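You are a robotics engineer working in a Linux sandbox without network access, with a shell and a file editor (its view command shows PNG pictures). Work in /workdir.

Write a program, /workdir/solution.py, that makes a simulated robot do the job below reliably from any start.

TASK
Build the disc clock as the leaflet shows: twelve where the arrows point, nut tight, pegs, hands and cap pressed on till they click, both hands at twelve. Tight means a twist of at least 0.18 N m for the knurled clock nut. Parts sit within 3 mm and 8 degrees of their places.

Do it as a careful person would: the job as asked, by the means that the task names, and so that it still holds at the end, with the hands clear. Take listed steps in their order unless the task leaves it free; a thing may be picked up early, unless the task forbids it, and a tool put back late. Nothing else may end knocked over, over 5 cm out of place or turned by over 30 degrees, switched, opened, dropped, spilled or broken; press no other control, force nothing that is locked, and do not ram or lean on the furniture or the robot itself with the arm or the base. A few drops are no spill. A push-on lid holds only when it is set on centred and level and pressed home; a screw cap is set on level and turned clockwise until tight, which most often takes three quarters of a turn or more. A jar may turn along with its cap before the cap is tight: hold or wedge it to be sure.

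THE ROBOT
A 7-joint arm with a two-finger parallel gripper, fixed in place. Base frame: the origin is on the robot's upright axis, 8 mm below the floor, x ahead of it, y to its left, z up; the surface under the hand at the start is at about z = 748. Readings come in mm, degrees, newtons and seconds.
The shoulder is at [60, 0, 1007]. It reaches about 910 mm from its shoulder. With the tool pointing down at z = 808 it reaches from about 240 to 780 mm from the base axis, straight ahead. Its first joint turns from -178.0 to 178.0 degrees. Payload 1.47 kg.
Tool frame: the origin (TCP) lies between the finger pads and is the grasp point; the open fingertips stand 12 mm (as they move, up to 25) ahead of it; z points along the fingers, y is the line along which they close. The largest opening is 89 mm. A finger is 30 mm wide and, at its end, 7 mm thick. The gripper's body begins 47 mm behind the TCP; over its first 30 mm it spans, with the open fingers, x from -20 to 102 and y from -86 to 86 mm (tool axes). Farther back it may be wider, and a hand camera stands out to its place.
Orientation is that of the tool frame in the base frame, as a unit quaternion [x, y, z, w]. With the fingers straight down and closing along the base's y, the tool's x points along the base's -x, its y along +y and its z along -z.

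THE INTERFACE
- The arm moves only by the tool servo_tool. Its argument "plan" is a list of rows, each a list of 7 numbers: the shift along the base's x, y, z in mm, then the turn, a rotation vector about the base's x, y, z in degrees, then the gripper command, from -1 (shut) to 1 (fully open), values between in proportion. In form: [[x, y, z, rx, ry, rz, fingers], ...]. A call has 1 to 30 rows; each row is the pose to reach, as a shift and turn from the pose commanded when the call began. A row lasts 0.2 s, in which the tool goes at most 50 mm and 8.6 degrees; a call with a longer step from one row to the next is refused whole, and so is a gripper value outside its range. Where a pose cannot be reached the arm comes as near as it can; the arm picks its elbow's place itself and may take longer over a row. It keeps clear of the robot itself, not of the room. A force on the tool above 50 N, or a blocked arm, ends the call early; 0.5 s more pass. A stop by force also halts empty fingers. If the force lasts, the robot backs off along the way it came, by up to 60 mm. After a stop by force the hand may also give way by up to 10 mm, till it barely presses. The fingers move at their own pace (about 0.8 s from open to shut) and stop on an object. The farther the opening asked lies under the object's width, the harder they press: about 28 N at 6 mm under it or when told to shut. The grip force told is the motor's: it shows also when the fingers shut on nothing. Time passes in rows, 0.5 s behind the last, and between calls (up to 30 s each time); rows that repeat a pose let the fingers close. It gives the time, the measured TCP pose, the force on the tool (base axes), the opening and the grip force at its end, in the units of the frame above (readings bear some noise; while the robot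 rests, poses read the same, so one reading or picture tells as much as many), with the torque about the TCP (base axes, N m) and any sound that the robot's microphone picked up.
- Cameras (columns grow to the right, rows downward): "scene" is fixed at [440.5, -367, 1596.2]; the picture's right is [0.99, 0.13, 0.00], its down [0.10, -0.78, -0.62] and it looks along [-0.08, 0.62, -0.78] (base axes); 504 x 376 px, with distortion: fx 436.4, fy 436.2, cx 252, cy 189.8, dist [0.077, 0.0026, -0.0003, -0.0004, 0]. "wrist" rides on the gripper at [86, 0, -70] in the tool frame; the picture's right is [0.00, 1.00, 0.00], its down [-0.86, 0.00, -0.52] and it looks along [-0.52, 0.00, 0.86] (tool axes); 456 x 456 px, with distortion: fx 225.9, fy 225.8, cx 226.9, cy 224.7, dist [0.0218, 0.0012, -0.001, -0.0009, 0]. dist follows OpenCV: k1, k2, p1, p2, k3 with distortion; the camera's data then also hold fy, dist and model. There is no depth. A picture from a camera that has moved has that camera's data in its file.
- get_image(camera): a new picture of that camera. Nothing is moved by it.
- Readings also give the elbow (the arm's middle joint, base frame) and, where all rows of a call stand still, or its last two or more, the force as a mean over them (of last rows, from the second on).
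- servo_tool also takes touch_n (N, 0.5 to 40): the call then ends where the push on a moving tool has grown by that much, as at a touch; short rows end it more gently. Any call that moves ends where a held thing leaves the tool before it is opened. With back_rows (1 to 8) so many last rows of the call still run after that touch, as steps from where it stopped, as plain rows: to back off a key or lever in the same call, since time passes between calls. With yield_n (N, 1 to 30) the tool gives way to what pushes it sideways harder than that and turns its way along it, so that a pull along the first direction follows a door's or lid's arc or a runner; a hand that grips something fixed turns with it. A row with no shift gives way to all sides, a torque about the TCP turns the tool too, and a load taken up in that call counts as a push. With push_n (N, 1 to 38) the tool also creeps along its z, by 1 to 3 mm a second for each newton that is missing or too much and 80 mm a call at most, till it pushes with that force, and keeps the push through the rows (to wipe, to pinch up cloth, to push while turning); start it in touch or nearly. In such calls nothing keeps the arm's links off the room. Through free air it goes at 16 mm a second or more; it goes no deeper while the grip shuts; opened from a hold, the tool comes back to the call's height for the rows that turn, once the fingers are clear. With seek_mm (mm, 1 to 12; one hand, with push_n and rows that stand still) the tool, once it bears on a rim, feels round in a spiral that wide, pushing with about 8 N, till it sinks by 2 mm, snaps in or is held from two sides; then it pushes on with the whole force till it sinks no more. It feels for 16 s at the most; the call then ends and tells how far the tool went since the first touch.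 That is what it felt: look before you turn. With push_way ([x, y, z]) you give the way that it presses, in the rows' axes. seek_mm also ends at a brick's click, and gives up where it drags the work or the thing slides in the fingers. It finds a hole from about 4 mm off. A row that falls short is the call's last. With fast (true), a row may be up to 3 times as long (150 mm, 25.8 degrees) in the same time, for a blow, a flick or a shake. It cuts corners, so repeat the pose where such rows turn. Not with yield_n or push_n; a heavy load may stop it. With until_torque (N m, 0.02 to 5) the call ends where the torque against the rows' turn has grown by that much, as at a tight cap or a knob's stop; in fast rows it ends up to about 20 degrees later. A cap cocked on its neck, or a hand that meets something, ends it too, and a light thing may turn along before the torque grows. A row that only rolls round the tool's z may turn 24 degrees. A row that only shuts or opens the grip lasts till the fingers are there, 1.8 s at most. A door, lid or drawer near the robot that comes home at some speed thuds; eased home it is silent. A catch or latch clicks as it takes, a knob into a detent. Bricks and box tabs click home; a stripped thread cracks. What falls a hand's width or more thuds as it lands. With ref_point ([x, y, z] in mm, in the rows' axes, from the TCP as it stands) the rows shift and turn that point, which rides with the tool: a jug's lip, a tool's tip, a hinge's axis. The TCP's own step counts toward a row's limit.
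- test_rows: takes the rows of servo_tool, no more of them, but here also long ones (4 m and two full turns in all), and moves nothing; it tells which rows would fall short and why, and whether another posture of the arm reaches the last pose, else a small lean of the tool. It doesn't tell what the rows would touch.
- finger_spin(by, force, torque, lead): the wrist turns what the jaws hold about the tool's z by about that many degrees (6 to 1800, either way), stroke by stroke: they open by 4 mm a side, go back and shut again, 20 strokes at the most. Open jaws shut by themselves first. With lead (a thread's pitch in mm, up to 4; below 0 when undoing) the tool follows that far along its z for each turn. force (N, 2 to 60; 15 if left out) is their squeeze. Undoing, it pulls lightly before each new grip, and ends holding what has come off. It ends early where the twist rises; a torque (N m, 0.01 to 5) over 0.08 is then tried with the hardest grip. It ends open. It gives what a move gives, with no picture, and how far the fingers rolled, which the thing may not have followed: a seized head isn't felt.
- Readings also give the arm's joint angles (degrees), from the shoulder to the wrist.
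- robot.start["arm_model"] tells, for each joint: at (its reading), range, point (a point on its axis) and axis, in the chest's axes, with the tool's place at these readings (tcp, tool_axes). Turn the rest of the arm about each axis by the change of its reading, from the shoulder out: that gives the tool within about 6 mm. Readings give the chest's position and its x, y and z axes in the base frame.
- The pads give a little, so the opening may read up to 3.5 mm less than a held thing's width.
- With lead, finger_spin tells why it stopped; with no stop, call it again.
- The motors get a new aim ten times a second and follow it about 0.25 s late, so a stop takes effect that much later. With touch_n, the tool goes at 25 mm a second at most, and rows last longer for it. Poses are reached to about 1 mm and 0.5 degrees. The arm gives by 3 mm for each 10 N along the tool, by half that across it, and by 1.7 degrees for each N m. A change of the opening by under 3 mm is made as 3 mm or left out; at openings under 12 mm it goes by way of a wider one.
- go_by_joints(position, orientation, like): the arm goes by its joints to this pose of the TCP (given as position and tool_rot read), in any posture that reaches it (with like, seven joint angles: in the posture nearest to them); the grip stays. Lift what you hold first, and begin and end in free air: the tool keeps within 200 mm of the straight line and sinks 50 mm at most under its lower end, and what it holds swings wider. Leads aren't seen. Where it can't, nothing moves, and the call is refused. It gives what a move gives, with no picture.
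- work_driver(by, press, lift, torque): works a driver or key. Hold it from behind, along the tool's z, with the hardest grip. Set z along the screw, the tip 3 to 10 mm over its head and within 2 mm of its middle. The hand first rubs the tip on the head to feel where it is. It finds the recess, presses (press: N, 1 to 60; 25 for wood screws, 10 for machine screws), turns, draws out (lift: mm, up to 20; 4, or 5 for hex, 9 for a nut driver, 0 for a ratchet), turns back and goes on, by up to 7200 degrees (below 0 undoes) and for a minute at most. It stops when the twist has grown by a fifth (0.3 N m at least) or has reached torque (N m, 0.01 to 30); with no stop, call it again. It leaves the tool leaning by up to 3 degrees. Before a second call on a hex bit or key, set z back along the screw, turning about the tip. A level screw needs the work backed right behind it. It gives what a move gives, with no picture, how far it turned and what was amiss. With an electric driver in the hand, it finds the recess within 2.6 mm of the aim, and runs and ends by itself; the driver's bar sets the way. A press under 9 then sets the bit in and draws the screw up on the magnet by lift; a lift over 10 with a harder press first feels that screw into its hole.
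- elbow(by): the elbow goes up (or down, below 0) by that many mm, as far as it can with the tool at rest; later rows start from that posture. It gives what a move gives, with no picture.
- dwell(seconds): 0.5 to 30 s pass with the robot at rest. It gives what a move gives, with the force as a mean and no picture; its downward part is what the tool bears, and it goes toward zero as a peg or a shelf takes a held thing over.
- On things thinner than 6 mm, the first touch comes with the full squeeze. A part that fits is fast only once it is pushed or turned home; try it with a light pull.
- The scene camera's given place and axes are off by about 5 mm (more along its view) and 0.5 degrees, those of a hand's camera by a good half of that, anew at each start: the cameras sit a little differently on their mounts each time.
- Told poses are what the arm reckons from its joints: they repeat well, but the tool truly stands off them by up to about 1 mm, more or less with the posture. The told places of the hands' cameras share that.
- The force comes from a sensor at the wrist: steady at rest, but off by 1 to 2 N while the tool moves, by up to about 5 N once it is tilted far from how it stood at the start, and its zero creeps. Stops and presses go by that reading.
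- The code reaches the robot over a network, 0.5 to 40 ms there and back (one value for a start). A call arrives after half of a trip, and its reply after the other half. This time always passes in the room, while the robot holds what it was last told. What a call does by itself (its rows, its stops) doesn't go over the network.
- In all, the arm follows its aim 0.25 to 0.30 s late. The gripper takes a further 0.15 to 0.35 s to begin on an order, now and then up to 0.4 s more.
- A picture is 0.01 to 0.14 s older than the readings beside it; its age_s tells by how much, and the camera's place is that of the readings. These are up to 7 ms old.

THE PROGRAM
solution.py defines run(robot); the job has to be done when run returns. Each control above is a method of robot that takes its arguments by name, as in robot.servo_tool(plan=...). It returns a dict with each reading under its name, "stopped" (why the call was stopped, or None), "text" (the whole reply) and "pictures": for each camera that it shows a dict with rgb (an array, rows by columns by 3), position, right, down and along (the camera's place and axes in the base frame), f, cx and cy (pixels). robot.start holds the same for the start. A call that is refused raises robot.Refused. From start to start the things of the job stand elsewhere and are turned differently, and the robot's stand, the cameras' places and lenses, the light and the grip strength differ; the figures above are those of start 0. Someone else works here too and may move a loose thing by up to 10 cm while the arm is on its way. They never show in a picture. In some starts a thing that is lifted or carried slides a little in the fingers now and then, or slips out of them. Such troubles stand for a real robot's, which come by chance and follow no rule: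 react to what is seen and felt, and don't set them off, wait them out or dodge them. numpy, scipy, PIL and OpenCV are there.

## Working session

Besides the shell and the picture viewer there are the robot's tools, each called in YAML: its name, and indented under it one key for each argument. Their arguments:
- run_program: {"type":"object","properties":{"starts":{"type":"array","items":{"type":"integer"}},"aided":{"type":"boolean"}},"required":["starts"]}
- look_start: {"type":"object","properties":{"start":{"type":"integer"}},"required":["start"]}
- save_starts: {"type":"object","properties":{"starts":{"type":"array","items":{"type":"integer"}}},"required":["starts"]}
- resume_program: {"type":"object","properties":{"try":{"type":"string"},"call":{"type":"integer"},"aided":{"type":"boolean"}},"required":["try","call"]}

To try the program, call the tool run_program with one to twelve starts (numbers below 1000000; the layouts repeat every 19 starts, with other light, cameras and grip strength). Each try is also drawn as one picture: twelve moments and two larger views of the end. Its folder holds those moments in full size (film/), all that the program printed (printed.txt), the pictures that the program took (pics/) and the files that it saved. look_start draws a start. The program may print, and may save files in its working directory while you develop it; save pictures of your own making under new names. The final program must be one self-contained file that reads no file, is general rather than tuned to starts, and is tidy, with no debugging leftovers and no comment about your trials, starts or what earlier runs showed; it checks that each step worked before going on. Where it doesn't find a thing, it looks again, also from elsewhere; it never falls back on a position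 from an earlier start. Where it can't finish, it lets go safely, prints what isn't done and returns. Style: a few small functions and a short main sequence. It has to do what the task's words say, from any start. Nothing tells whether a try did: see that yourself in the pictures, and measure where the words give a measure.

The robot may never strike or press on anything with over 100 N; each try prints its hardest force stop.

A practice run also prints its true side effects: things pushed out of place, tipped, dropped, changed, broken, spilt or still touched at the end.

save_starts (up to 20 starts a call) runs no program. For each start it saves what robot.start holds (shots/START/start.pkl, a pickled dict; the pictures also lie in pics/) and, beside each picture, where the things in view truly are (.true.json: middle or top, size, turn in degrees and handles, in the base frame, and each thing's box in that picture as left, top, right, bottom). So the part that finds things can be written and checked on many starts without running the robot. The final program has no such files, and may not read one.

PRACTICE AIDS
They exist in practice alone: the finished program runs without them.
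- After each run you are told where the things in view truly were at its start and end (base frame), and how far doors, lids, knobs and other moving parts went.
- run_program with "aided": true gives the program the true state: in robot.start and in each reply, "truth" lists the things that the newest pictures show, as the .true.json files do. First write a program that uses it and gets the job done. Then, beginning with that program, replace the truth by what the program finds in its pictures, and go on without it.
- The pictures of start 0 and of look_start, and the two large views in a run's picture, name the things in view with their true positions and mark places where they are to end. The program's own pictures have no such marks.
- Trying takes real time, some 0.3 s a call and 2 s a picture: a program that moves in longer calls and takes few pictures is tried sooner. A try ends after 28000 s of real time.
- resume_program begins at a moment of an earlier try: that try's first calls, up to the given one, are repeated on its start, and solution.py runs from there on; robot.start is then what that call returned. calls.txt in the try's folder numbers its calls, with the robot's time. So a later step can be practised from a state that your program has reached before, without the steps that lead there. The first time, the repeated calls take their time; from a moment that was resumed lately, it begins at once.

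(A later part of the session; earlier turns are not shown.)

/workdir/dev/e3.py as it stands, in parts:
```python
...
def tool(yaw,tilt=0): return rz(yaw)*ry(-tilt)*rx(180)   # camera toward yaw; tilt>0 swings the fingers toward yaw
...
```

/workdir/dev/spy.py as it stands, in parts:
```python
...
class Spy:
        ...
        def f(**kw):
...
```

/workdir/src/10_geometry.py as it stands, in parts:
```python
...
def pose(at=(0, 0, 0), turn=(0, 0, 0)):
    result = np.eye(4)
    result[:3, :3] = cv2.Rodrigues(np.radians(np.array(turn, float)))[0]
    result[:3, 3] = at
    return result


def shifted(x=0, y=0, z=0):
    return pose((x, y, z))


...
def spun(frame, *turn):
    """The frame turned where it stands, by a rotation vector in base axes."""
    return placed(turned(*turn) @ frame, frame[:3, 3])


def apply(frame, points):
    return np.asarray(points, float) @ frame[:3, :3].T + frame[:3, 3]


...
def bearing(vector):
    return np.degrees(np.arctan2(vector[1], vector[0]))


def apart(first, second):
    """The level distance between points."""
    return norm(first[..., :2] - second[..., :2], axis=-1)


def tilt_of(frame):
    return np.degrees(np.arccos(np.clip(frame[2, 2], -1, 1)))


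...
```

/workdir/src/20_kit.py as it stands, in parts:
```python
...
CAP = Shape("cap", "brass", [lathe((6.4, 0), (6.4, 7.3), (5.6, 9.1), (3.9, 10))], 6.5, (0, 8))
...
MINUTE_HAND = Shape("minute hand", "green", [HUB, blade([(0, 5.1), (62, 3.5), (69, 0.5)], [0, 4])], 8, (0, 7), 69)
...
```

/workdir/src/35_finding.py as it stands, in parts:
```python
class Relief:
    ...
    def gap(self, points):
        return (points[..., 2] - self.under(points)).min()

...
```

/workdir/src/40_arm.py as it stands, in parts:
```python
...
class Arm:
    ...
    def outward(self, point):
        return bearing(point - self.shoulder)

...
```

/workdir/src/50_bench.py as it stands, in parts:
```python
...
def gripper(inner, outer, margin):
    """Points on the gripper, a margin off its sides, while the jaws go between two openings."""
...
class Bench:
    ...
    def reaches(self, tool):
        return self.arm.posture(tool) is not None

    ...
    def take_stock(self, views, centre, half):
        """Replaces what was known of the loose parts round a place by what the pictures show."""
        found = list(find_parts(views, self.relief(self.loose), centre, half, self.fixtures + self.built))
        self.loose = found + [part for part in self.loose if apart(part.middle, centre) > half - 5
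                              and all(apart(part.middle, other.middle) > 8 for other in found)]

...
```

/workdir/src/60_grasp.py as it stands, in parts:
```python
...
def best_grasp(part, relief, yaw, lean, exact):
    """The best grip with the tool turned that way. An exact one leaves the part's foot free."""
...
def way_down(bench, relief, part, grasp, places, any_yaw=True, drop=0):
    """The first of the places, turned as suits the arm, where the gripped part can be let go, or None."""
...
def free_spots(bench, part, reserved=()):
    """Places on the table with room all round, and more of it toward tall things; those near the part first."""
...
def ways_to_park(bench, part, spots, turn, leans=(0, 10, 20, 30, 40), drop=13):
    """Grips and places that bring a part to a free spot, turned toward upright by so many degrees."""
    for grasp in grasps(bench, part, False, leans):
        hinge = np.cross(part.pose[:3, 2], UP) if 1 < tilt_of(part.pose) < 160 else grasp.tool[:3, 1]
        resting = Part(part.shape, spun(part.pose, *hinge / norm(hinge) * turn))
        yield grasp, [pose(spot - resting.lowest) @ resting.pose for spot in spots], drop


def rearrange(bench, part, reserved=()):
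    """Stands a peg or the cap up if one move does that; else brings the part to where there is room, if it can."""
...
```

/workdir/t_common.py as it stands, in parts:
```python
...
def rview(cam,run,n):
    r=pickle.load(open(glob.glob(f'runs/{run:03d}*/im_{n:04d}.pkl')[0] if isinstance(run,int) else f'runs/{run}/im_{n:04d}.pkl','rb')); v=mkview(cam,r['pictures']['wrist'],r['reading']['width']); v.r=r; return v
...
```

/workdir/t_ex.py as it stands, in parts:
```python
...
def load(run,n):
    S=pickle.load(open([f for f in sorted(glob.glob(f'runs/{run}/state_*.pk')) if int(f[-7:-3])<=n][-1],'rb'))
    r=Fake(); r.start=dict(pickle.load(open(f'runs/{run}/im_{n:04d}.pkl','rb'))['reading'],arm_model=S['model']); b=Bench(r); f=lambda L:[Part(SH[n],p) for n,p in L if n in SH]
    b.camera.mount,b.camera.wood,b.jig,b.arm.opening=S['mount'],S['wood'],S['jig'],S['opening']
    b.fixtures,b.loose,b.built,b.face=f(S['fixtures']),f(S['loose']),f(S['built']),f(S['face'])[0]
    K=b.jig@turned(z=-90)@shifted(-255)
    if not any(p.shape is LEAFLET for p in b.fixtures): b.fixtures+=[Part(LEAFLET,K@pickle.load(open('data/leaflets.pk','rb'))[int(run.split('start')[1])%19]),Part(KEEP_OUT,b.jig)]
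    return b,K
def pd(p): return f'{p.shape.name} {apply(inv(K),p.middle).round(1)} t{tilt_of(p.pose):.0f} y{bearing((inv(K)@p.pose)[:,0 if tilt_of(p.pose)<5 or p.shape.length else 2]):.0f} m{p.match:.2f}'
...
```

```bash
cd /workdir && cat src/70_steps.py
```

```text
# ---------------------------------------------------------------- the face

SEARCH = [(0, 0), (1, 0), (-1, 0), (0, 1), (0, -1)]


def scoop(face, tilt, depth, opening, lift):
    """The tool pose with the lower finger so deep under the face's rim, and the rim raised by lift."""
    return (face @ turned(z=FREE_SIDE) @ shifted(FACE.radius, 0, lift) @ turned(y=-90 - tilt)
            @ shifted(opening / 2, 0, depth - tip_of(opening)) @ turned(z=-90))


def measure_face(bench):
    views = bench.look_round(apply(bench.face.pose, FACE.height * UP + [0, 12, 0]), [(200, 25), (240, 25)])
    face, match = fit(DIAL, bench.face.pose, views, [10, 10, 8, 3, 3, 5], (12, 8, 5, 3, 2, 2))
    if match < 0.5:
        raise Trouble("the face is not where it was")
    bench.face.pose = toward_twelve(face, views)
    return bench.face.pose


def clear_the_way(bench):
    """Moves the parts aside that the face would cover or the level hand would touch."""
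    reserved = [Part(WORK_ROOM, placed(frame, [*frame[:2, 3], bench.jig[2, 3]])) for frame in (bench.jig, bench.face.pose)]
    room = Relief(reserved, bench.jig[:3, 3])
    for _ in range(12):
        in_the_way = [part for part in bench.loose if room.under(part.middle) > room.table + 1]
        if not in_the_way:
            return
        if not any(rearrange(bench, bench.examine(part), reserved) for part in in_the_way):
            raise Trouble(f"a {in_the_way[0].shape.name} lies in the face's way")


def draw_out(arm, face):
    """Draws the lower finger out from under the face."""
    away = pose(50 * (face @ turned(z=FREE_SIDE))[:3, 0]) @ arm.pose
    if arm.move(away, step=4):
        arm.move(away, step=4)


def lift_face(bench):
    """Slides a finger under the face's rim, levels the hand and shuts it; gives the face's pose in the hand."""
    arm, face = bench.arm, bench.face.pose
    outward = (face @ turned(z=FREE_SIDE))[:3, 0]
    bench.travel(pose(45 * outward) @ scoop(face, 31, 23, 34, -1.5), 34)
    if not arm.move(scoop(face, 31, 23, 34, -1.5), step=8, rest=2):
        arm.move(scoop(face, 30, 23, 34, 4), pose(-3 * outward) @ scoop(face, 10, 23, 20, 29), opening=[34, 20], step=4, rest=2)
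        if abs(arm.grip(0) - FACE.height) < 4:
            arm.move(scoop(face, 0, 23, 15, 70), step=10, rest=2)
            return inv(scoop(face, 0, 23, 15, 0)) @ face
        arm.move(scoop(face, 31, 23, 34, -1.5), opening=34, step=4, rest=2)
    draw_out(arm, face)
    raise Trouble("the fingers missed the face")


def release_face(bench, held, place):
    """Lets the face, which hangs just over its place, tip onto it."""
    arm = bench.arm
    lift, depth = (inv(place) @ arm.pose @ held)[2, 3], FACE.radius - norm(apply(inv(held), 25 * UP)[:2])
    arm.move(scoop(place, 3, depth, 20, lift), opening=20, rest=3)
    arm.move(scoop(place, 13, depth, 26, 13), opening=26, step=2, rest=1)
    draw_out(arm, place)
    bench.face.pose = place


def lower_face(bench, held, seat):
    """Brings the face down over the spindle, or else back to where it lay."""
    arm = bench.arm
    for x, y in SEARCH:
        aim = shifted(2 * x, 2 * y) @ seat
        for height in (64, 58):
            if arm.reading["width"] < FACE.height - 4:
                raise Trouble("the face slipped out")
            held = inv(arm.pose) @ fit(FACE, arm.pose @ held, [bench.look()], [8, 8, 1, 1, 1, 0], (12, 8, 5, 3, 2))[0]
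            arm.move(shifted(z=height) @ aim @ inv(held), step=20, rest=3)
        arm.move(shifted(z=22) @ aim @ inv(held), step=2, rest=2, touch_n=4)
        if (inv(seat) @ arm.pose @ held)[2, 3] < 27:
            return release_face(bench, held, aim)
        arm.move(shifted(z=64) @ aim @ inv(held), step=10, rest=2)
    arm.move(*[shifted(z=height) @ bench.face.pose @ inv(held) for height in (70, 27)], step=15, rest=2)
    release_face(bench, held, bench.face.pose)
    raise Trouble("the face does not go over the spindle")


def is_mounted(bench, seat):
    return (abs(step_between(seat, measure_face(bench))) < [4, 4, 2.5, 1.5, 1.5, 5]).all()


def mount_face(bench, attempt):
    seat = bench.jig @ shifted(z=JIG.height)
    clear_the_way(bench)
    if not is_mounted(bench, seat):
        lower_face(bench, lift_face(bench), seat)
        if not is_mounted(bench, seat):
            raise Trouble("the face does not sit on the movement")


# ---------------------------------------------------------------- the small parts

@dataclass
class Step:
    shape: Shape
    height: float       # of the seated part's foot over the face
    entry: float        # how far over its seat the part first meets the hole or the spindle
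    started: float      # how near to its seat it has to be before it is let go
    force: float        # with which it is pushed there
    hour: int = 0       # of a peg


def seat_of(bench, step):
    if step.hour:
        return bench.face.pose @ turned(z=-30 * step.hour) @ shifted(83, 0, FACE.height + step.height)
    axis = next((part for part in bench.built if part.shape is NUT), bench.face).middle
    return pose([*axis[:2], bench.face.pose[2, 3] + FACE.height + step.height], (0, 0, bearing(bench.face.pose[:, 0])))


def inspect_spindle(bench, step):
    """Finds the spindle's axis anew, as the movement has play in its jig; gives the step's part if it is on it."""
    seat = seat_of(bench, step)
    views = bench.look_round(bench.face.middle + 40 * UP)
    for nut in (part for part in bench.built if part.shape is NUT):
        nut.pose, _ = fit(NUT, nut.pose, views, [3, 3, 1, 0, 0, 0], visible=bench.relief([nut]).in_sight)
    guesses = [shifted(z=rise) @ seat @ pose(step.shape.middle, (roll, 0, 0)) @ pose(-step.shape.middle)
               for rise in (0, 5) for roll in (0, 180)[:1 + bool(step.shape.length)]]
    part = Part(step.shape, *best_fit(step.shape, guesses, views, [1, 1, 4, *[5 * bool(step.shape.length)] * 2, 15], (10, 6, 4, 3, 2)))
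    if part.match < 0.38 or part.pose[2, 3] < seat[2, 3] - 2.5:
        return None
    bench.loose = [part] + [other for other in bench.loose if other.shape is not step.shape]
    return part


def choose(bench, shape, seat, attempt):
    """The loose part of that kind to take next: one on the face, then those that lie, then the nearest."""
    for wide in (False, True, None):
        parts = [part for part in bench.loose if part.shape is shape]
        parts = [part for part in parts if apart(part.middle, bench.face.middle) < FACE.radius] or parts
        if parts:
            parts.sort(key=lambda part: (tilt_of(part.pose) < UPRIGHT, apart(part.middle, seat[:3, 3])))
            return parts[attempt // 2 % len(parts)]
        if wide is not None:
            bench.scan(wide)
    raise Trouble(f"no {shape.name} is to be seen")


def is_within(part, seat, height):
    """Whether the part stands no more than so high over its seat, in line with it."""
    if part is None:
        return False
    off = inv(seat) @ part.pose
    return norm(off[:2, 3]) < 3 and off[2, 3] < height and tilt_of(off) < 20 and not (part.shape.length and abs(bearing(off[:, 0])) > 4)


def find_hole(bench, view, seat):
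    """A peg's seat as the picture shows it. The clock turns a little in its jig as the pegs go in."""
    hole, match = fit(HOLE, shifted(z=6) @ seat, [view], [3, 3, 0, 0, 0, 0], (12, 8, 5, 3, 2))
    if match < 0.5:
        return seat
    turn = bearing(hole[:3, 3] - bench.face.middle) - bearing(seat[:3, 3] - bench.face.middle)
    bench.face.pose = spun(bench.face.pose, 0, 0, wrapped(turn))
    return shifted(z=-6) @ hole


def insert(bench, step, seat):
    """Starts the held part into its hole or down the spindle, and lets it go."""
    arm, held = bench.arm, bench.held
    bench.travel(shifted(z=step.entry + 20) @ seat @ inv(held.pose))
    view = bench.look()
    if step.hour:
        seat = find_hole(bench, view, seat)
    seen, match = fit(held.shape, arm.pose @ held.pose, [view], [3, 0.1, 0.1, 0, 0, 2], (12, 8, 5, 3, 2), axes=arm.pose)
    if match > 0.4 and apart(seen[:3, 3], (arm.pose @ held.pose)[:3, 3]) > 2.5:
        held.pose = inv(arm.pose) @ seen
    height = step.entry + 6
    for x, y in SEARCH:
        aim = shifted(x, y) @ seat @ inv(held.pose)
        bench.expect_free(arm.move(shifted(z=height) @ aim, step=6, rest=3))
        deepest = arm.slide_down(shifted(z=1) @ aim, step.force) if step.force else arm.touch_down(shifted(z=1) @ aim)
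        bench.expect_free(None)
        if (deepest @ held.pose)[2, 3] < seat[2, 3] + step.started or arm.clicked:
            return let_go(bench)
        arm.move(shifted(z=4) @ arm.pose, rest=1)
        height = (arm.pose @ held.pose)[2, 3] - seat[2, 3]
    raise Trouble(f"the {held.shape.name} does not go on")


def tighten(bench, nut, seat):
    arm = bench.arm
    tool = placed(pointing(arm.outward(nut.middle)), [*nut.middle[:2], seat[2, 3] + tip_of(26) + 3.5])
    for _ in range(5):
        bench.travel(shifted(z=8) @ tool, 36)
        arm.move(tool, step=4)
        arm.call("finger_spin", by=900, force=15, torque=0.25, lead=0.75)
        if "torque asked" in arm.reading["text"]:
            return
    raise Trouble("the nut does not get tight")


def press(bench, part, limit):
    """Presses a part home with the fingertips, which stand astride the spindle where that sticks out."""
    arm, opening = bench.arm, 9 if part.shape.length else 0
    tool = placed(pointing(arm.outward(part.middle)), part.pose[:3, 3] + (part.shape.height + tip_of(opening)) * UP)
    bench.travel(shifted(z=6) @ tool, opening)
    arm.move(shifted(z=-3) @ tool, step=1, touch_n=2)
    arm.press_down(limit)
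    if opening:
        arm.grip(20)
    if not arm.clicked:
        raise Trouble(f"the {part.shape.name} did not click")


def fetch(bench, part, seat):
    """Takes the part upright, once it has been stood up or moved as needed; gives the seat, turned to suit the grip."""
    for _ in range(5):
        if tilt_of(part.pose) < UPRIGHT:
            part.pose, relief = pose(part.middle - part.shape.middle, (0, 0, bearing(part.pose[:, 0]))), bench.relief([part])
            for grasp in grasps(bench, part, True, (0, 6, 12)):
                place = way_down(bench, relief, part, grasp, [shifted(z=1) @ seat], not part.shape.length)
                if place is not None:
                    pick(bench, part, grasp)
                    return shifted(z=-1) @ place
        part = improve(bench, part)
    raise Trouble(f"the {part.shape.name} cannot be set upright")


def mount(bench, attempt, step):
    part = None if step.hour else inspect_spindle(bench, step)
    arm, seat = bench.arm, seat_of(bench, step)
    part = part or bench.examine(choose(bench, step.shape, seat, attempt))
    anew = not is_within(part, seat, step.started + 4) or attempt % 3 == 2 and not arm.clicked and step.shape is not NUT
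    if anew:
        part = insert(bench, step, fetch(bench, part, seat))
        if not arm.clicked:
            part = bench.examine(part) if step.hour else inspect_spindle(bench, step)
            if not is_within(part, seat_of(bench, step), step.started + 4):
                raise Trouble(f"the {step.shape.name} did not stay in line with its seat")
    if step.shape is NUT:
        tighten(bench, part, seat)
        part = inspect_spindle(bench, step)
    if step.shape in (DISC, NUT):
        measure_face(bench)
        if not is_within(part, seat_of(bench, step), 2):
            raise Trouble(f"the {step.shape.name} is not down on its seat")
    elif not arm.clicked:
        press(bench, part, 22 if anew else 34)
    bench.loose.remove(part)
    bench.built.append(Part(step.shape, seat_of(bench, step)))
    arm.clicked = False


STEPS = ([Step(DISC, 0, 35, 2, 4), Step(NUT, 6, 29, 6, 3)]
         + [Step(RED_PEG, -6, 8, 10, 0, hour) for hour in (12, 3, 6, 9)]
         + [Step(BROWN_PEG, -6, 8, 10, 0, hour) for hour in (1, 2, 11, 4, 10, 5, 7, 8)]
         + [Step(HOUR_HAND, 15, 20, 5.5, 10), Step(MINUTE_HAND, 22.5, 12.5, 7, 10), Step(CAP, 30, 5, 3, 10)])


# ---------------------------------------------------------------- the job

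def put_aside(bench):
    if bench.held:
        part = Part(bench.held.shape, bench.arm.pose @ bench.held.pose)
        grasp = Grasp(bench.arm.pose, round(bench.arm.reading["width"]), 0, 0)
        hanging = Part(part.shape, pointing(0) @ bench.held.pose)
        places = [pose(spot - way.lowest) @ way.pose for way in (part, hanging) for spot in free_spots(bench, part)]
        place = way_down(bench, bench.relief(), part, grasp, places, drop=13)
        if place is None:
            raise Trouble(f"there is no room to put the {part.shape.name} down")
        set_down(bench, place)


def persist(action, bench, *arguments, tries=8):
    """Tries a step till it works; between the tries it empties the hand and looks for parts that went astray."""
    for attempt in range(tries):
        try:
            put_aside(bench)
            if attempt and action is not survey and len(bench.loose + bench.built) != len(STEPS):
                bench.scan(wide=attempt > 1)
            return action(bench, attempt, *arguments)
        except Trouble:
            if attempt == tries - 1:
                raise


def check_clock(bench):
    views = bench.look_round(bench.face.middle + 45 * UP, [(200, 25), (240, 25)])
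    for step, part in zip(STEPS[2:], bench.built[2:]):
        seen, match = fit(part.shape, part.pose, views, [3, 3, 3, 0, 0, 10], (8, 5, 3, 2), visible=bench.relief([part]).in_sight)
        if match > 0.4 and not is_within(Part(part.shape, seen), seat_of(bench, step), 3):
            print(f"The {part.shape.name} looks out of place.")


def build(bench):
    persist(survey, bench, tries=4)
    persist(mount_face, bench, tries=4)
    for step in STEPS:
        persist(mount, bench, step)
    check_clock(bench)


def give_up(bench, trouble):
    left = [step.shape.name for step in STEPS[len(bench.built):]]
    print(f"Stopped, as {trouble}. Not mounted: {', '.join(left)}.")
    with suppress(Trouble):
        put_aside(bench)
    with suppress(Trouble):
        bench.arm.grip(min(bench.arm.reading["width"] + 8, WIDEST))
        bench.arm.move(shifted(z=80) @ bench.arm.pose, step=10)


def run(robot):
    bench = Bench(robot)
    try:
        build(bench)
    except Trouble as trouble:
        give_up(bench, trouble)
```

```bash
cd /workdir && cat src/40_arm.py src/50_bench.py; cat /tmp/a.py; cat mk.py
```

```text
# ---------------------------------------------------------------- the arm

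WIDEST = 89
AIM_STEPS = np.array([1, 1, 1, 0.5, 0.5, 0.5])      # the arm takes its aim in such steps


def tip_of(opening):
    """How far the fingertips stand ahead of the TCP."""
    return np.sqrt(55 ** 2 - (opening / 2 - 9) ** 2) - 30


def pointing(yaw, lean=0):
    """Fingers down, the camera on the side given by yaw; lean swings the fingers toward that side."""
    return turned(z=yaw) @ turned(y=-lean) @ turned(x=180)


class Arm:
    def __init__(self, robot):
        self.robot, self.reading, self.opening, self.clicked = robot, robot.start, WIDEST, False
        self.model = {key: np.array(value) for key, value in robot.start["arm_model"].items()}
        points = np.vstack([self.model["point"], self.model["tcp"]]) + robot.start["chest position"]
        self.shoulder, self.links = points[0], np.diff(points, axis=0)

    @property
    def pose(self):
        return pose(self.reading["position"], Rotation.from_quat(self.reading["tool_rot"]).as_rotvec(degrees=True))

    @property
    def joints(self):
        return np.array(self.reading["joint angles"])

    def chain(self, joints):
        """The joints' places and axes, and the tool's pose."""
        turn, points, axes = np.eye(3), [self.shoulder], []
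        for axis, link, angle in zip(self.model["axis"], self.links, np.radians(joints - self.model["at"])):
            axes.append(turn @ axis)
            turn = turn @ cv2.Rodrigues(axis * angle)[0]
            points.append(points[-1] + turn @ link)
        tool = pose(points.pop())
        tool[:3, :3] = turn @ self.model["tool_axes"].T
        return np.array(points), np.array(axes), tool

    def solve(self, target, joints, margin=15):
        """A posture near the given one, and with the same third joint, that reaches the target; or None."""
        low, high = (self.model["range"] + [margin, -margin]).T
        high[3] += 9        # the elbow has to fold nearly as far as it can
        errors = []
        while len(errors) < 6 or errors[-1] < 0.9 * errors[-3]:
            points, axes, tool = self.chain(joints)
            error = np.r_[(target - tool)[:3, 3] / 300, cv2.Rodrigues(target[:3, :3] @ tool[:3, :3].T)[0][:, 0]]
            errors.append(norm(error))
            if errors[-1] < 0.002:
                return joints
            slopes = np.vstack([np.cross(axes, tool[:3, 3] - points).T / 300, axes.T]) * (np.arange(7) != 2)
            step = np.degrees(slopes.T @ np.linalg.solve(slopes @ slopes.T + 0.001 * np.eye(6), error))
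            joints = np.clip(joints + step / max(1, abs(step).max() / 30), low, high)
        return None

    def posture(self, target):
        """A handy posture that reaches the target, or None. A level hand needs the wrist, or the elbow too, turned out."""
        outward = self.outward(apply(target, -250 * UP))
        across = np.sin(np.radians(bearing(target[:, 2]) - outward)) * norm(target[:2, 2])
        for elbow in (0, 30, 50)[:3 if abs(across) > 0.5 else 1]:
            elbow = elbow * np.sign(across) + 1.4 * (outward - np.clip(outward, -95, 95))
            guess = np.array([outward - elbow, 35, elbow, 115, 80 * across, 50 + 40 * abs(across), 0])
            rest = inv(self.chain(guess)[2]) @ target
            guess[6] = np.clip(bearing([rest[0, 0] + rest[1, 1], rest[1, 0] - rest[0, 1]]), -150, 150)
            joints = self.solve(target, guess)
            if joints is not None and (abs(joints[[0, 4, 5]]) < [109, 115, 122]).all():
                return joints
        return None

    def outward(self, point):
        return bearing(point - self.shoulder)

    def call(self, control, **arguments):
        try:
            self.reading = getattr(self.robot, control)(**arguments)
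        except self.robot.Refused as refusal:
            raise Trouble(f"the arm refused a move: {refusal}") from refusal
        self.clicked |= "heard: snap" in self.reading["text"]
        return self.reading["stopped"]

    def move(self, *targets, opening=None, step=40, rest=0, **options):
        """Goes straight through the targets, the jaws along to the opening (or one for each); tells why it stopped."""
        start = self.pose
        path = [(start, self.opening)]
        for target, width in zip(targets, np.broadcast_to(self.opening if opening is None else opening, len(targets))):
            origin, before = path[-1]
            way = step_between(origin, target)
            count = int(max(norm(way[:3]) / step, norm(way[3:]) / 7)) + 1
            path += [(pose(way[:3] * share) @ spun(origin, *way[3:] * share), before + (width - before) * share)
                     for share in np.arange(1, count + 1) / count]
        plan = np.array([[*step_between(start, target), 2 * width / WIDEST - 1] for target, width in path[1:] + path[-1:] * rest])
        plan[:, :6] = np.round(plan[:, :6] / AIM_STEPS) * AIM_STEPS
        self.opening, stopped = path[-1][1], None
        while len(plan) and not stopped:
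            stopped = self.call("servo_tool", plan=plan[:30].tolist(), **options)
            plan = plan[30:] - np.r_[plan[:30][-1, :6], 0]
        return stopped

    def jump(self, target, joints, splits=3):
        """Goes by the joints; a way that is refused is taken in halves."""
        try:
            return self.call("go_by_joints", position=target[:3, 3].tolist(), like=joints.tolist(),
                             orientation=Rotation.from_matrix(target[:3, :3]).as_quat().tolist())
        except Trouble:
            if not splits:
                return self.move(target, step=25, rest=3)
        midway = (self.joints + joints) / 2
        return self.jump(self.chain(midway)[2], midway, splits - 1) or self.jump(target, joints, splits - 1)

    def hop(self, target, joints, stride):
        """Goes by the joints, a stride at a time: over a long way the arm would choose a course of its own."""
        count = int(2 * norm((self.chain((self.joints + joints) / 2)[2] - target)[:3, 3]) / stride) + 1
        for posture in np.linspace(self.joints, joints, count + 1)[1:-1]:
            stopped = self.jump(self.chain(posture)[2], posture)
            if stopped:
                return stopped
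        return self.jump(target, joints)

    def grip(self, opening):
        self.move(self.pose, opening=opening, rest=2)
        return self.reading["width"]

    def touch_down(self, target):
        """Lowers a held peg till it bears just lightly: let go in the air or under strain, it springs off its hole."""
        idle = np.array(self.reading["wrist_force"])
        self.move(target, step=0.5, rest=1, touch_n=2)
        for _ in range(8):
            *sideways, load = self.reading["wrist_force"] - idle
            if self.clicked or norm(sideways) < 1.1 and 0.55 < load < 1.35:
                break
            if norm(sideways) < 1.1 and load < 2:
                self.move(shifted(z=np.sign(load - 1)) @ self.pose, rest=2)
            else:
                self.move(shifted(z=4) @ self.pose, rest=2)
                self.move(target, step=0.5, rest=1, touch_n=2)
        return self.pose

    def slide_down(self, target, force):
        """Pushes a held part down while it finds its own way, then eases off; gives the deepest pose."""
        self.move(target, step=1.5, rest=1, touch_n=3)
        self.move(self.pose, rest=6, push_n=force, push_way=[0, 0, -1], yield_n=1)
        deepest = self.pose
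        self.move(self.pose, rest=6, push_n=1, push_way=[0, 0, -1], yield_n=1)
        return deepest

    def press_down(self, limit):
        """Presses harder and harder till something clicks or swerves. The arm gives outward, so its aim slants inward."""
        start = self.pose[:3, 3]
        way = apply(turned(z=self.outward(start)) @ turned(y=17), -UP).tolist()
        for force in range(4, limit + 1, 3):
            stopped = self.move(self.pose, rest=5, push_n=force, push_way=way)
            if stopped or self.clicked or apart(self.pose[:3, 3], start) > 3.5:
                break
        self.move(self.pose, rest=8, push_n=1, push_way=way)


@lru_cache(maxsize=None)
def gripper(inner, outer, margin):
    """Points on the gripper, a margin off its sides, while the jaws go between two openings."""
    tip, near, far, points = tip_of(inner), inner / 2, outer / 2, []
    for back, front, inside, outside, low, high, pitch in (
            (-15, 15, near, far + 7, tip - 12, tip, 2), (-15, 15, near, far + 13, tip - 39, tip - 12, 3.5),
            (-16, 16, near, far + 32, tip - 55, tip - 39, 6), (-16, 16, 0, far + 42, tip - 63, tip - 55, 8),
            (-16, 16, 0, min(far + 50, 88), -80, tip - 63, 8),
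            (-24, 24, 0, 52, -77, -47, 8), (-38, 38, 0, 52, -150, -77, 12), (-57, -33, 0, 18, -122, -81, 8),
            (25, 107, 0, 15, -102, -60, 8), (-44, 44, 0, 56, -380, -150, 20)):
        least, most = np.array([[back - margin, inside, low], [front + margin, outside + margin, high]])
        box = lattice(*[np.linspace(start, end, int((end - start) / pitch) + 2) for start, end in zip(least, most)])
        skin = box[((box == least) | (box == most)).any(1)]
        points += [skin, skin * [1, -1, 1]]
    return np.vstack(points)


def viewpoint(point, attitude, distance, slant):
    """The tool pose from which the camera sees the point so far off, at that slant to the fingers."""
    sight = distance * np.array([-np.sin(np.radians(slant)), 0, np.cos(np.radians(slant))])
    return placed(attitude, point) @ pose(-sight - [86, 0, -70])


class Bench:
    """The arm, and what is known of the things round it."""

    def __init__(self, robot):
        self.arm, self.camera = Arm(robot), Camera(np.eye(4), np.array([0.13, 0.25]))
        self.jig = pose(self.arm.shoulder + [340, 50, -260])    # the middle of the reach, until the jig is found
        self.fixtures, self.loose, self.built = [], [], []
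        self.face = self.held = None                            # a held part's pose is in the tool frame

    def relief(self, without=()):
        things = [self.face, *self.fixtures, *self.loose, *self.built]
        return Relief([thing for thing in things if thing and thing not in without], self.jig[:3, 3])

    def reaches(self, tool):
        return self.arm.posture(tool) is not None

    def body(self, *openings):
        """Points on the hand, with what it holds."""
        hand = gripper(min(openings), max(openings), 10)
        return np.vstack([hand, apply(self.held.pose, self.held.shape.points)]) if self.held else hand

    def route(self, target, before, after):
        """The lowest way to a pose that passes over everything: how far to rise, the postures, how far to come down."""
        def is_free(postures, body):
            return all(relief.gap(apply(arm.chain(joints)[2], body)) > 10 for joints in postures)

        arm, relief, posture = self.arm, self.relief(), self.arm.posture(target)
        if posture is None:
            raise Trouble("a pose is out of reach")
        ends = [[(lift, arm.solve(shifted(z=lift) @ end, joints, margin)) for lift in (0, 25, 50, 80, 120, 170, 240, 320)]
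                for end, joints, margin in ((arm.pose, arm.joints, -15), (target, posture, 10))]
        ends = sorted(product(*ends), key=lambda pair: pair[0][0] + pair[1][0])
        drawn_in = [np.r_[joints[0], -10, 0, 130, 0, 55, joints[6]] for joints in (arm.joints, posture)]
        for detour, ((rise, first), (fall, last)) in product(([], drawn_in), ends):
            postures = [first, *detour, last]
            if (first is not None and last is not None and is_free([first], self.body(before, after))
                    and is_free(np.vstack(np.linspace(postures[:-1], postures[1:], 40)), self.body(after))):
                return rise, postures[1:], fall
        raise Trouble("there is no free way")

    def travel(self, target, opening=None):
        """Goes to a pose; with a part in the hand, in short hops, so that it is not flung far if it slips out."""
        arm, width, stride = self.arm, round(self.arm.reading["width"]), 55 if self.held else 330
        rise, (*detour, last), fall = self.route(target, width, width if opening is None else opening)
        if rise:
            self.expect_free(arm.move(shifted(z=rise) @ arm.pose, step=20))
        if opening not in (None, arm.opening):
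            arm.grip(opening)
        for joints in detour:
            self.expect_free(arm.hop(arm.chain(joints)[2], joints, stride))
        self.expect_free(arm.hop(shifted(z=fall) @ target, last, stride))
        if fall:
            self.expect_free(arm.move(target, step=20, rest=2))

    def expect_free(self, stopped):
        if self.held and (self.arm.reading["width"] < 1.5 or "left the tool" in (stopped or "")):
            name, self.held = self.held.shape.name, None
            raise Trouble(f"the {name} slipped out")
        if stopped and "left the tool" not in stopped:
            raise Trouble(stopped)

    def look(self):
        """A picture from where the hand is, with the fingers blanked out."""
        half, tip = self.arm.reading["width"] / 2, tip_of(self.arm.reading["width"])
        finger = np.vstack([lattice([-16, 16], [half, half + 7], tip), lattice([-16, 16], [half, half + 45], -45)])
        hidden = [finger, finger * [1, -1, 1], lattice([-20, 24], [-60, 60], [-47, -70])]
        picture = self.arm.robot.get_image(camera="wrist")["pictures"]["wrist"]
        return View(self.camera, picture, [apply(self.arm.pose, piece) for piece in hidden])

    def look_from(self, tools):
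        views = []
        for tool in tools:
            self.travel(tool, WIDEST)
            views.append(self.look())
        return views

    def vantage(self, relief, point, side, sights):
        """The first free pose in reach that shows the point from that side of the arm, or None."""
        outward = self.arm.outward(point)
        for (distance, slant), lean in product(sights, (0, 12, 24)):
            tool = viewpoint(point, pointing(outward, lean) @ turned(z=-side), distance, slant)
            if (relief.gap(apply(tool, gripper(WIDEST, WIDEST, 10))) > 13
                    and relief.in_sight(point, apply(tool, [86, 0, -70])) and self.reaches(tool)):
                return tool
        return None

    def look_round(self, point, sights=((160, 42), (190, 38), (230, 30))):
        """Close pictures of a point from three sides."""
        relief = self.relief()
        point = np.r_[point[:2], max(relief.under(point), point[2])]
        tools = {side: self.vantage(relief, point, side, sights) for side in range(-140, 141, 20)}
        sides = [side for side, tool in tools.items() if tool is not None]
        if len(sides) < 3:
            raise Trouble("a place cannot be seen")
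        trio = max(combinations(sides, 3), key=lambda trio: min(np.diff([*trio, trio[0] + 360]).min(), 100)
                   - sum(abs(side) / 100 + tools[side][2, 3] / 5 for side in trio))
        return self.look_from([tools[side] for side in trio[::-1 if self.arm.joints[6] < 0 else 1]])

    def take_stock(self, views, centre, half):
        """Replaces what was known of the loose parts round a place by what the pictures show."""
        found = list(find_parts(views, self.relief(self.loose), centre, half, self.fixtures + self.built))
        self.loose = found + [part for part in self.loose if apart(part.middle, centre) > half - 5
                              and all(apart(part.middle, other.middle) > 8 for other in found)]

    def scan(self, wide=False):
        """Looks over the table for loose parts."""
        relief = self.relief()
        spots = lattice([-150, -20, 110], range(-440, 300, 145), 0) if wide else lattice([-110, 70], [0, -190, -380], 0)
        spots = [np.r_[spot[:2], relief.under(spot)] for spot in apply(self.jig, spots)]
        tools = [self.vantage(relief, spot, 0, [(230, 15), (260, 25)]) for spot in spots]
        self.take_stock(self.look_from([tool for tool in tools if tool is not None]), np.mean(spots, 0), 520 if wide else 380)
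        if wide:
            self.peek()

    def is_covered(self, part):
        return apart(part.middle, self.face.middle) < FACE.radius + 2 and part.middle[2] < self.face.pose[2, 3]

    def peek(self):
        """Looks under the face's rim, from all round."""
        relief, middle = self.relief(), self.face.middle
        spots = circle(FACE.radius + 4, relief.table + 7, 12) + middle * [1, 1, 0]
        sides = [np.clip(wrapped(bearing(spot - middle) - self.arm.outward(spot)), -150, 150) for spot in spots]
        tools = [self.vantage(relief, spots[k], sides[k], [(170, 50), (200, 46), (230, 44)]) for k in np.argsort(sides)]
        views = self.look_from([tool for tool in tools if tool is not None])
        for view in views:
            view.blank(apply(self.face.pose, lathe((FACE.radius + 1, -1), (FACE.radius + 1, FACE.height))))
        self.loose = [part for part in self.loose if not self.is_covered(part)]
        self.loose += find_parts(views, Relief(self.fixtures, self.jig[:3, 3]), middle, 115, self.fixtures + self.loose)

    def examine(self, part):
        """Takes a close look at a loose part and its neighbours; gives the part as it is now."""
        if self.is_covered(part):
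            self.peek()
        else:
            self.take_stock(self.look_round(apply(part.pose, part.shape.middle + [part.shape.length / 4, 0, 0])), part.middle, 45)
        found = [other for other in self.loose if other.shape is part.shape and apart(other.middle, part.middle) < 22]
        if not found:
            raise Trouble(f"the {part.shape.name} is not where it was")
        return min(found, key=lambda other: apart(other.middle, part.middle))


# ---------------------------------------------------------------- finding the kit

def find_face(bench, views):
    """Finds the face, and from its ring of holes the camera's true seat and the colour of the wood."""
    guesses = [best_fit(DIAL, [pose(middle, (0, 0, yaw)) for yaw in (0, 10, 20)], [view], [20, 20, 30, 0, 0, 10], (8, 6, 4, 3, 2))
               for middle, sides, _, view in wooden_things(views, bench.jig[:3, 3] + 20 * UP) if abs(sides - 205).max() < 30]
    face, match = max(guesses, key=lambda guess: guess[1], default=(None, 0))
    if match < 0.3:
        raise Trouble("the face is not in sight")
    middle, outward = apply(face, FACE.height * UP), bench.arm.outward(face[:3, 3])
    close = bench.look_from(filter(bench.reaches, [
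        viewpoint(middle, pointing(outward + side, lean), 215, 20)
        for side, lean in ((-120, 0), (-40, 0), (40, 0), (120, 0), (90, 30), (0, -15), (0, 40))]))
    face, match = fit(DIAL, face, close + views, [20, 20, 30, 0, 0, 10], (12, 10, 8, 5, 3, 2, 2), calibrate=True)
    if match < 0.6:
        raise Trouble("the pictures of the face do not agree")
    patch = apply(face, lattice(range(-60, 61, 3), range(-60, 61, 3), FACE.height))
    bench.camera.wood = np.median([np.median(sample(view.chroma, view.pixels(patch)), 0) for view in close], 0)
    for view in views:
        view.maps.clear()
    return toward_twelve(face, close)


def find_leaflet(views, jig):
    """The leaflet's foot is the straight line behind the kit where the table gives way to something brighter."""
    lines = []
    for frame in (jig @ shifted(230) @ turned(z=yaw) for yaw in range(-36, 37)):
        grid = apply(frame, lattice(range(-150, 150, 3), range(-450, 450, 10), 0).reshape(90, -1, 3))
        shades = np.array([sample(view.shade, pixels) * (sample(view.open, pixels) > 0.99)
                           for view in views for pixels in [view.pixels(grid)]])
        seen = np.minimum(shades[..., 3:], shades[..., :-3]) > 0
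        rise = (np.clip(shades[..., 3:] - shades[..., :-3], -0.4, 0.4) * seen).sum(0)
        score = ndimage.uniform_filter1d((rise + 0.01) / (seen.sum(0) + 0.1), 42, axis=0, mode="constant")
        lines.append((score.max(), placed(frame, grid[:, 1:-2].reshape(-1, 3)[score.argmax()])))
    return max(lines, key=lambda line: line[0])[1]


def find_fixtures(bench, views, table):
    """Finds jig, peg board and tray, and turns the jig's frame the way its arrows point."""
    things = list(wooden_things(views, np.r_[bench.jig[:2, 3], table + 12]))
    for shape in (JIG, PEG_BOARD, TRAY):
        guesses = [pose([*middle[:2], table], (0, 0, yaw)) for middle, sides, yaw, _ in things
                   if abs(sides - np.ptp(shape.corners, axis=0)[:2]).max() < 28]
        where, match = best_fit(shape, guesses, views, [20, 20, 0, 0, 0, 10], (8, 5, 3, 2))
        if match < 0.3:
            raise Trouble(f"the {shape.name} is not in sight")
        bench.fixtures.append(Part(shape, where))
    jig, board, tray = bench.fixtures
    bench.jig = jig.pose
    bench.fixtures.append(Part(MOVEMENT, jig.pose))
    close = bench.look_from([viewpoint(apply(part.pose, 30 * UP), pointing(bench.arm.outward(part.middle) + side, lean), 200, 22)
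                             for part, side, lean in ((jig, -80, 0), (jig, 80, 0), (board, 0, 12), (tray, 0, 24))])
    for part in (jig, board, tray):
        part.pose, _ = fit(part.shape, part.pose, close, [5, 5, 2, 0, 0, 3])
    arrows, match = best_fit(ARROWS, [jig.pose @ turned(z=yaw) for yaw in (0, 90, 180, 270)], close[:2], [3, 3, 3, 0, 0, 2], (5, 3, 2, 2))
    if match < 0.4:
        raise Trouble("the arrows cannot be made out")
    bench.jig = placed(arrows, [*jig.pose[:2, 3], table])
    posts = tray.pose @ turned(z=180 * (tray.pose[:, 0] @ arrows[:, 0] < 0))
    bench.fixtures += [Part(POSTS, posts), Part(RAILS, bench.face.pose @ shifted(z=-RAILS.height)),
                       Part(LEAFLET, find_leaflet(views + close, bench.jig)), Part(KEEP_OUT, bench.jig)]


def survey(bench, attempt):
    bench.fixtures, bench.face, bench.camera.mount = [], None, np.eye(4)
    views = bench.look_from([pose(bench.arm.shoulder, (0, 0, yaw + 12 * attempt * (-1) ** attempt)) @ shifted(360, 0, 125)
                             @ pointing(0, 25) for yaw in (-25, 15, 55)])
    bench.face = Part(FACE, find_face(bench, views))
    find_fixtures(bench, views, bench.face.pose[2, 3] - RAILS.height)
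    bench.scan()


exec(open('t_ex.py').read())
def pick(b,p,g): print('pick',g.score,180-tilt_of(g.tool))
def set_down(b,pl): print('put',apply(inv(K),pl[:3,3]),tilt_of(pl),bearing((inv(K)@pl)[:,0])); return pl
def get(run,n,x,y):
    global K
    b,K=load(run,n); ns=[k for k in sorted(int(f[-8:-4]) for f in glob.glob(f'runs/{run}/im_*.pkl')) if k<=n][-3:]
    b.take_stock([rview(b.camera,run,n) for n in ns],apply(K,[x,y,4]),45); p=b.loose[0]; print(pd(p)); return b,p
b,p=get('040_start91',2173,655,-109); b.loose=[p]+[q for q in b.loose if q.shape in (MINUTE_HAND,CAP)]
for k in range(2): p.pose=rearrange(b,p)
b,p=get('040_start84',555,126,190); rearrange(b,p); L=[f for f in b.fixtures if f.shape is LEAFLET][0]; print(apply(inv(L.pose),p.middle))
import sys,glob,base64
# mk.py final | mk.py [state.pk] [stop=N] [skip=a,b]
s=''.join(open(f).read() for f in sorted(glob.glob('src/*.py')))
A=sys.argv[1:]; O=dict(a.split('=') for a in A if '=' in a); F=[a for a in A if a.endswith('.pk')]
if 'final' not in A:
    s+=open('dev/spy.py').read()+f"STOP={O.get('stop',999)}\nSKIP=[{O.get('skip','')}]\n"
    s+=f'STATE=pickle.loads(base64.b64decode({base64.b64encode(open(F[0],"rb").read())!r}))\n' if F else 'STATE=None\n'
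    s+=open('dev/hook.py').read()+''.join(open(a).read() for a in A if a.endswith('.py'))
open('solution.py','w').write(s); compile(s,'solution.py','exec')
```

```bash
cd /workdir && cat > /tmp/b.py <<'E'
exec(open('t_ex.py').read())
def pick(b,p,g): print('pick',g.score,180-tilt_of(g.tool))
def set_down(b,pl): print('put',apply(inv(K),pl[:3,3]),tilt_of(pl),bearing((inv(K)@pl)[:,0])); return pl
def get(run,n,x,y):
    global K
    b,K=load(run,n); ns=[k for k in sorted(int(f[-8:-4]) for f in glob.glob(f'runs/{run}/im_*.pkl')) if k<=n][-3:]
    b.take_stock([rview(b.camera,run,n) for n in ns],apply(K,[x,y,4]),45); p=b.loose[0]; print(pd(p)); return b,p
b,p=get('040_start91',2173,655,-109); b.loose=[p]+[q for q in b.loose if q.shape in (MINUTE_HAND,CAP)]
for k in range(3):
    print('at',p.middle,'dist',apart(p.middle,b.arm.shoulder),'outward',b.arm.outward(p.middle),'heading',bearing(p.pose[:,0]))
    relief,spots=b.relief([p]),free_spots(b,p)
    print('spots',[np.round(apart(s,b.arm.shoulder)) for s in spots])
    for lean in (20,28,36,-20,-28,-36):
        for turn in (0,180):
            g=best_grasp(p,relief,bearing(p.pose[:,0])+turn,lean,False)
            print(lean,turn,round(g.score,2),b.reaches(shifted(z=40)@g.tool),np.round(apply(inv(p.pose),g.tool[:3,3]),1))
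    for g,pl,d in ways_to_park(b,p,spots,112,(28,36),25):
        grip=inv(p.pose)@g.tool; body=gripper(g.width,g.width+7,1.5)
        print(' way',round(g.score,2),180-tilt_of(g.tool),'end tool z',np.round((pl[0]@grip)[:3,2],2),'falls',[round(min(max(-relief.gap(apply(spun(q,0,0,y)@grip,body)),0) for y in range(0,360,10)),1) for q in pl], way_down(b,relief,p,g,pl,drop=d) is not None)
    p.pose=rearrange(b,p)
E
cat t_ex.py | head -30; time python /tmp/b.py
```

```text
# t_ex.py run x,y n n n : re-run take_stock on run pictures
exec(open('t_common.py').read())
class Fake: pass
SH={s.name:s for s in list(globals().values()) if isinstance(s,Shape)}
def load(run,n):
    S=pickle.load(open([f for f in sorted(glob.glob(f'runs/{run}/state_*.pk')) if int(f[-7:-3])<=n][-1],'rb'))
    r=Fake(); r.start=dict(pickle.load(open(f'runs/{run}/im_{n:04d}.pkl','rb'))['reading'],arm_model=S['model']); b=Bench(r); f=lambda L:[Part(SH[n],p) for n,p in L if n in SH]
    b.camera.mount,b.camera.wood,b.jig,b.arm.opening=S['mount'],S['wood'],S['jig'],S['opening']
    b.fixtures,b.loose,b.built,b.face=f(S['fixtures']),f(S['loose']),f(S['built']),f(S['face'])[0]
    K=b.jig@turned(z=-90)@shifted(-255)
    if not any(p.shape is LEAFLET for p in b.fixtures): b.fixtures+=[Part(LEAFLET,K@pickle.load(open('data/leaflets.pk','rb'))[int(run.split('start')[1])%19]),Part(KEEP_OUT,b.jig)]
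    return b,K
def pd(p): return f'{p.shape.name} {apply(inv(K),p.middle).round(1)} t{tilt_of(p.pose):.0f} y{bearing((inv(K)@p.pose)[:,0 if tilt_of(p.pose)<5 or p.shape.length else 2]):.0f} m{p.match:.2f}'
if sys.argv[0]=='t_ex.py':
    run=sys.argv[1]; ns=list(map(int,sys.argv[3:])); ns=ns if len(ns)>1 else [n for n in sorted(int(f[-8:-4]) for f in glob.glob(f'runs/{run}/im_*.pkl')) if n<=ns[0]][-3:]; b,K=load(run,ns[0]); c=apply(K,[*map(float,sys.argv[2].split(',')),8]); c[2]=b.relief(b.loose).under(c)+6
    vs=[rview(b.camera,run,n) for n in ns]; found=list(find_parts(vs,b.relief(b.loose),c,45,b.fixtures+b.built))
    for p in found: print(pd(p))
    sheet([draw(v,[(p.shape,p.pose) for p in found],c,50,3) for v in vs],3)
hour hand [ 655.6 -109.4    3.7] t175 y31 m0.77
at [ 377.38 -486.01  746.86] dist 580.4651919407202 outward -56.853937115015675 heading -56.107220777052774
spots [np.float64(624.0), np.float64(515.0), np.float64(655.0), np.float64(296.0), np.float64(357.0), np.float64(465.0), np.float64(522.0), np.float64(689.0)]
20 0 0.41 True [  1.1   1.  -23.1]
20 180 0.42 False [ -4.8   1.  -22.7]
28 0 0.17 True [ -2.1   1.  -23. ]
28 180 -inf False [ 72.5   0.7 -16.6]
36 0 -0.03 True [ -5.1   1.  -23.4]
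36 180 -inf False [ 75.6   0.7 -15. ]
-20 0 -inf True [-54.5   0.5  -9.2]
-20 180 0.43 False [  2.1   1.  -23.2]
-28 0 -inf True [-51.2   0.4  -8. ]
-28 180 0.21 False [ -1.1   1.  -24. ]
-36 0 -inf True [-48.1   0.4  -6.4]
-36 180 -0.24 False [ -5.5   1.  -22.4]
 way 0.17 28.0 end tool z [ 0.36 -0.53  0.77] falls [np.float64(321.8), np.float64(321.8), np.float64(321.8), np.float64(321.8), np.float64(321.8), np.float64(321.8), np.float64(321.8), np.float64(321.8)] False
 way -0.03 36.0 end tool z [ 0.3  -0.44  0.85] falls [np.float64(350.8), np.float64(350.8), np.float64(350.8), np.float64(350.8), np.float64(350.8), np.float64(350.8), np.float64(350.8), np.float64(350.8)] False
pick 1.89689890195856 0.0
put [655.14 -29.76   7.54] 175.484454430097 -118.79893166716757
at [ 457.23 -481.82  747.25] dist 624.4511400261614 outward -50.496842939652176 heading 153.89277922294724
spots [np.float64(588.0), np.float64(515.0), np.float64(296.0), np.float64(668.0), np.float64(465.0), np.float64(377.0), np.float64(522.0), np.float64(631.0)]
20 0 0.48 True [  1.1   1.  -22.6]
20 180 0.48 True [ -4.7   0.9 -22.2]
28 0 0.25 False [ -2.1   1.  -23.5]
28 180 0.26 True [ -1.6   1.  -23.5]
36 0 0.04 False [ -5.    1.  -22.9]
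36 180 0.02 True [  1.3   1.  -23.4]
-20 0 0.46 True [ -4.2   0.9 -22.2]
-20 180 0.49 True [  2.1   1.  -22.7]
-28 0 0.24 True [ -2.6   1.  -23.4]
-28 180 0.27 False [ -1.1   1.  -23.5]
-36 0 0.0 True [  1.8   1.  -23.4]
-36 180 -inf False [ 46.3   0.6 -13. ]
 way 0.25 28.0 end tool z [ 0.58 -0.28  0.77] falls [np.float64(286.9), np.float64(286.9), np.float64(286.9), np.float64(286.9), np.float64(286.9), np.float64(286.9), np.float64(286.9), np.float64(286.9)] False
 way 0.16 28.0 end tool z [-0.89  0.44 -0.1 ] falls [np.float64(51.9), np.float64(58.4), np.float64(51.9), np.float64(51.9), np.float64(58.4), np.float64(51.9), np.float64(58.4), np.float64(51.9)] False
 way 0.01 36.0 end tool z [ 0.48 -0.23  0.85] falls [np.float64(315.5), np.float64(315.5), np.float64(315.5), np.float64(315.5), np.float64(315.5), np.float64(315.5), np.float64(315.5), np.float64(315.5)] False
 way -0.07 36.0 end tool z [-0.87  0.43 -0.24] falls [np.float64(35.1), np.float64(42.6), np.float64(35.1), np.float64(35.1), np.float64(42.6), np.float64(35.1), np.float64(42.5), np.float64(35.1)] False
pick 1.9253116495038085 0.0
put [ 665.   -110.28    7.54] 175.484454430097 -148.79893166417958
at [ 377.23 -495.59  747.25] dist 588.4242197946687 outward -57.37599012193628 heading 123.89277922294721
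spots [np.float64(618.0), np.float64(515.0), np.float64(649.0), np.float64(296.0), np.float64(357.0), np.float64(465.0), np.float64(682.0), np.float64(522.0)]
20 0 0.48 False [  1.1   1.  -22.6]
20 180 0.48 True [ -4.7   0.9 -22.2]
28 0 -inf False [-74.6   0.4  -6.4]
28 180 0.26 True [ -1.6   1.  -23.5]
36 0 -inf False [-77.4   0.3  -4.4]
36 180 0.02 True [  1.3   1.  -23.4]
-20 0 0.46 False [ -4.2   0.9 -22.2]
-20 180 -inf True [ 52.2   0.7 -16.6]
-28 0 0.24 False [ -2.6   1.  -23.4]
-28 180 -inf True [ 49.1   0.7 -15. ]
-36 0 0.0 False [  1.8   1.  -23.4]
-36 180 -inf True [ 46.3   0.6 -13. ]
 way 0.26 28.0 end tool z [ 0.36 -0.53  0.77] falls [np.float64(286.9), np.float64(286.9), np.float64(286.9), np.float64(286.9), np.float64(286.9), np.float64(286.9), np.float64(286.9), np.float64(286.9)] False
 way 0.02 36.0 end tool z [ 0.3  -0.44  0.85] falls [np.float64(315.5), np.float64(315.5), np.float64(315.5), np.float64(315.5), np.float64(315.5), np.float64(315.5), np.float64(315.5), np.float64(315.5)] False
pick 1.9368720759126665 0.0
put [654.86 -40.24   7.54] 175.484454430097 -148.79893166417958
real	0m6.366s
user	0m6.240s
sys	0m0.124s
```

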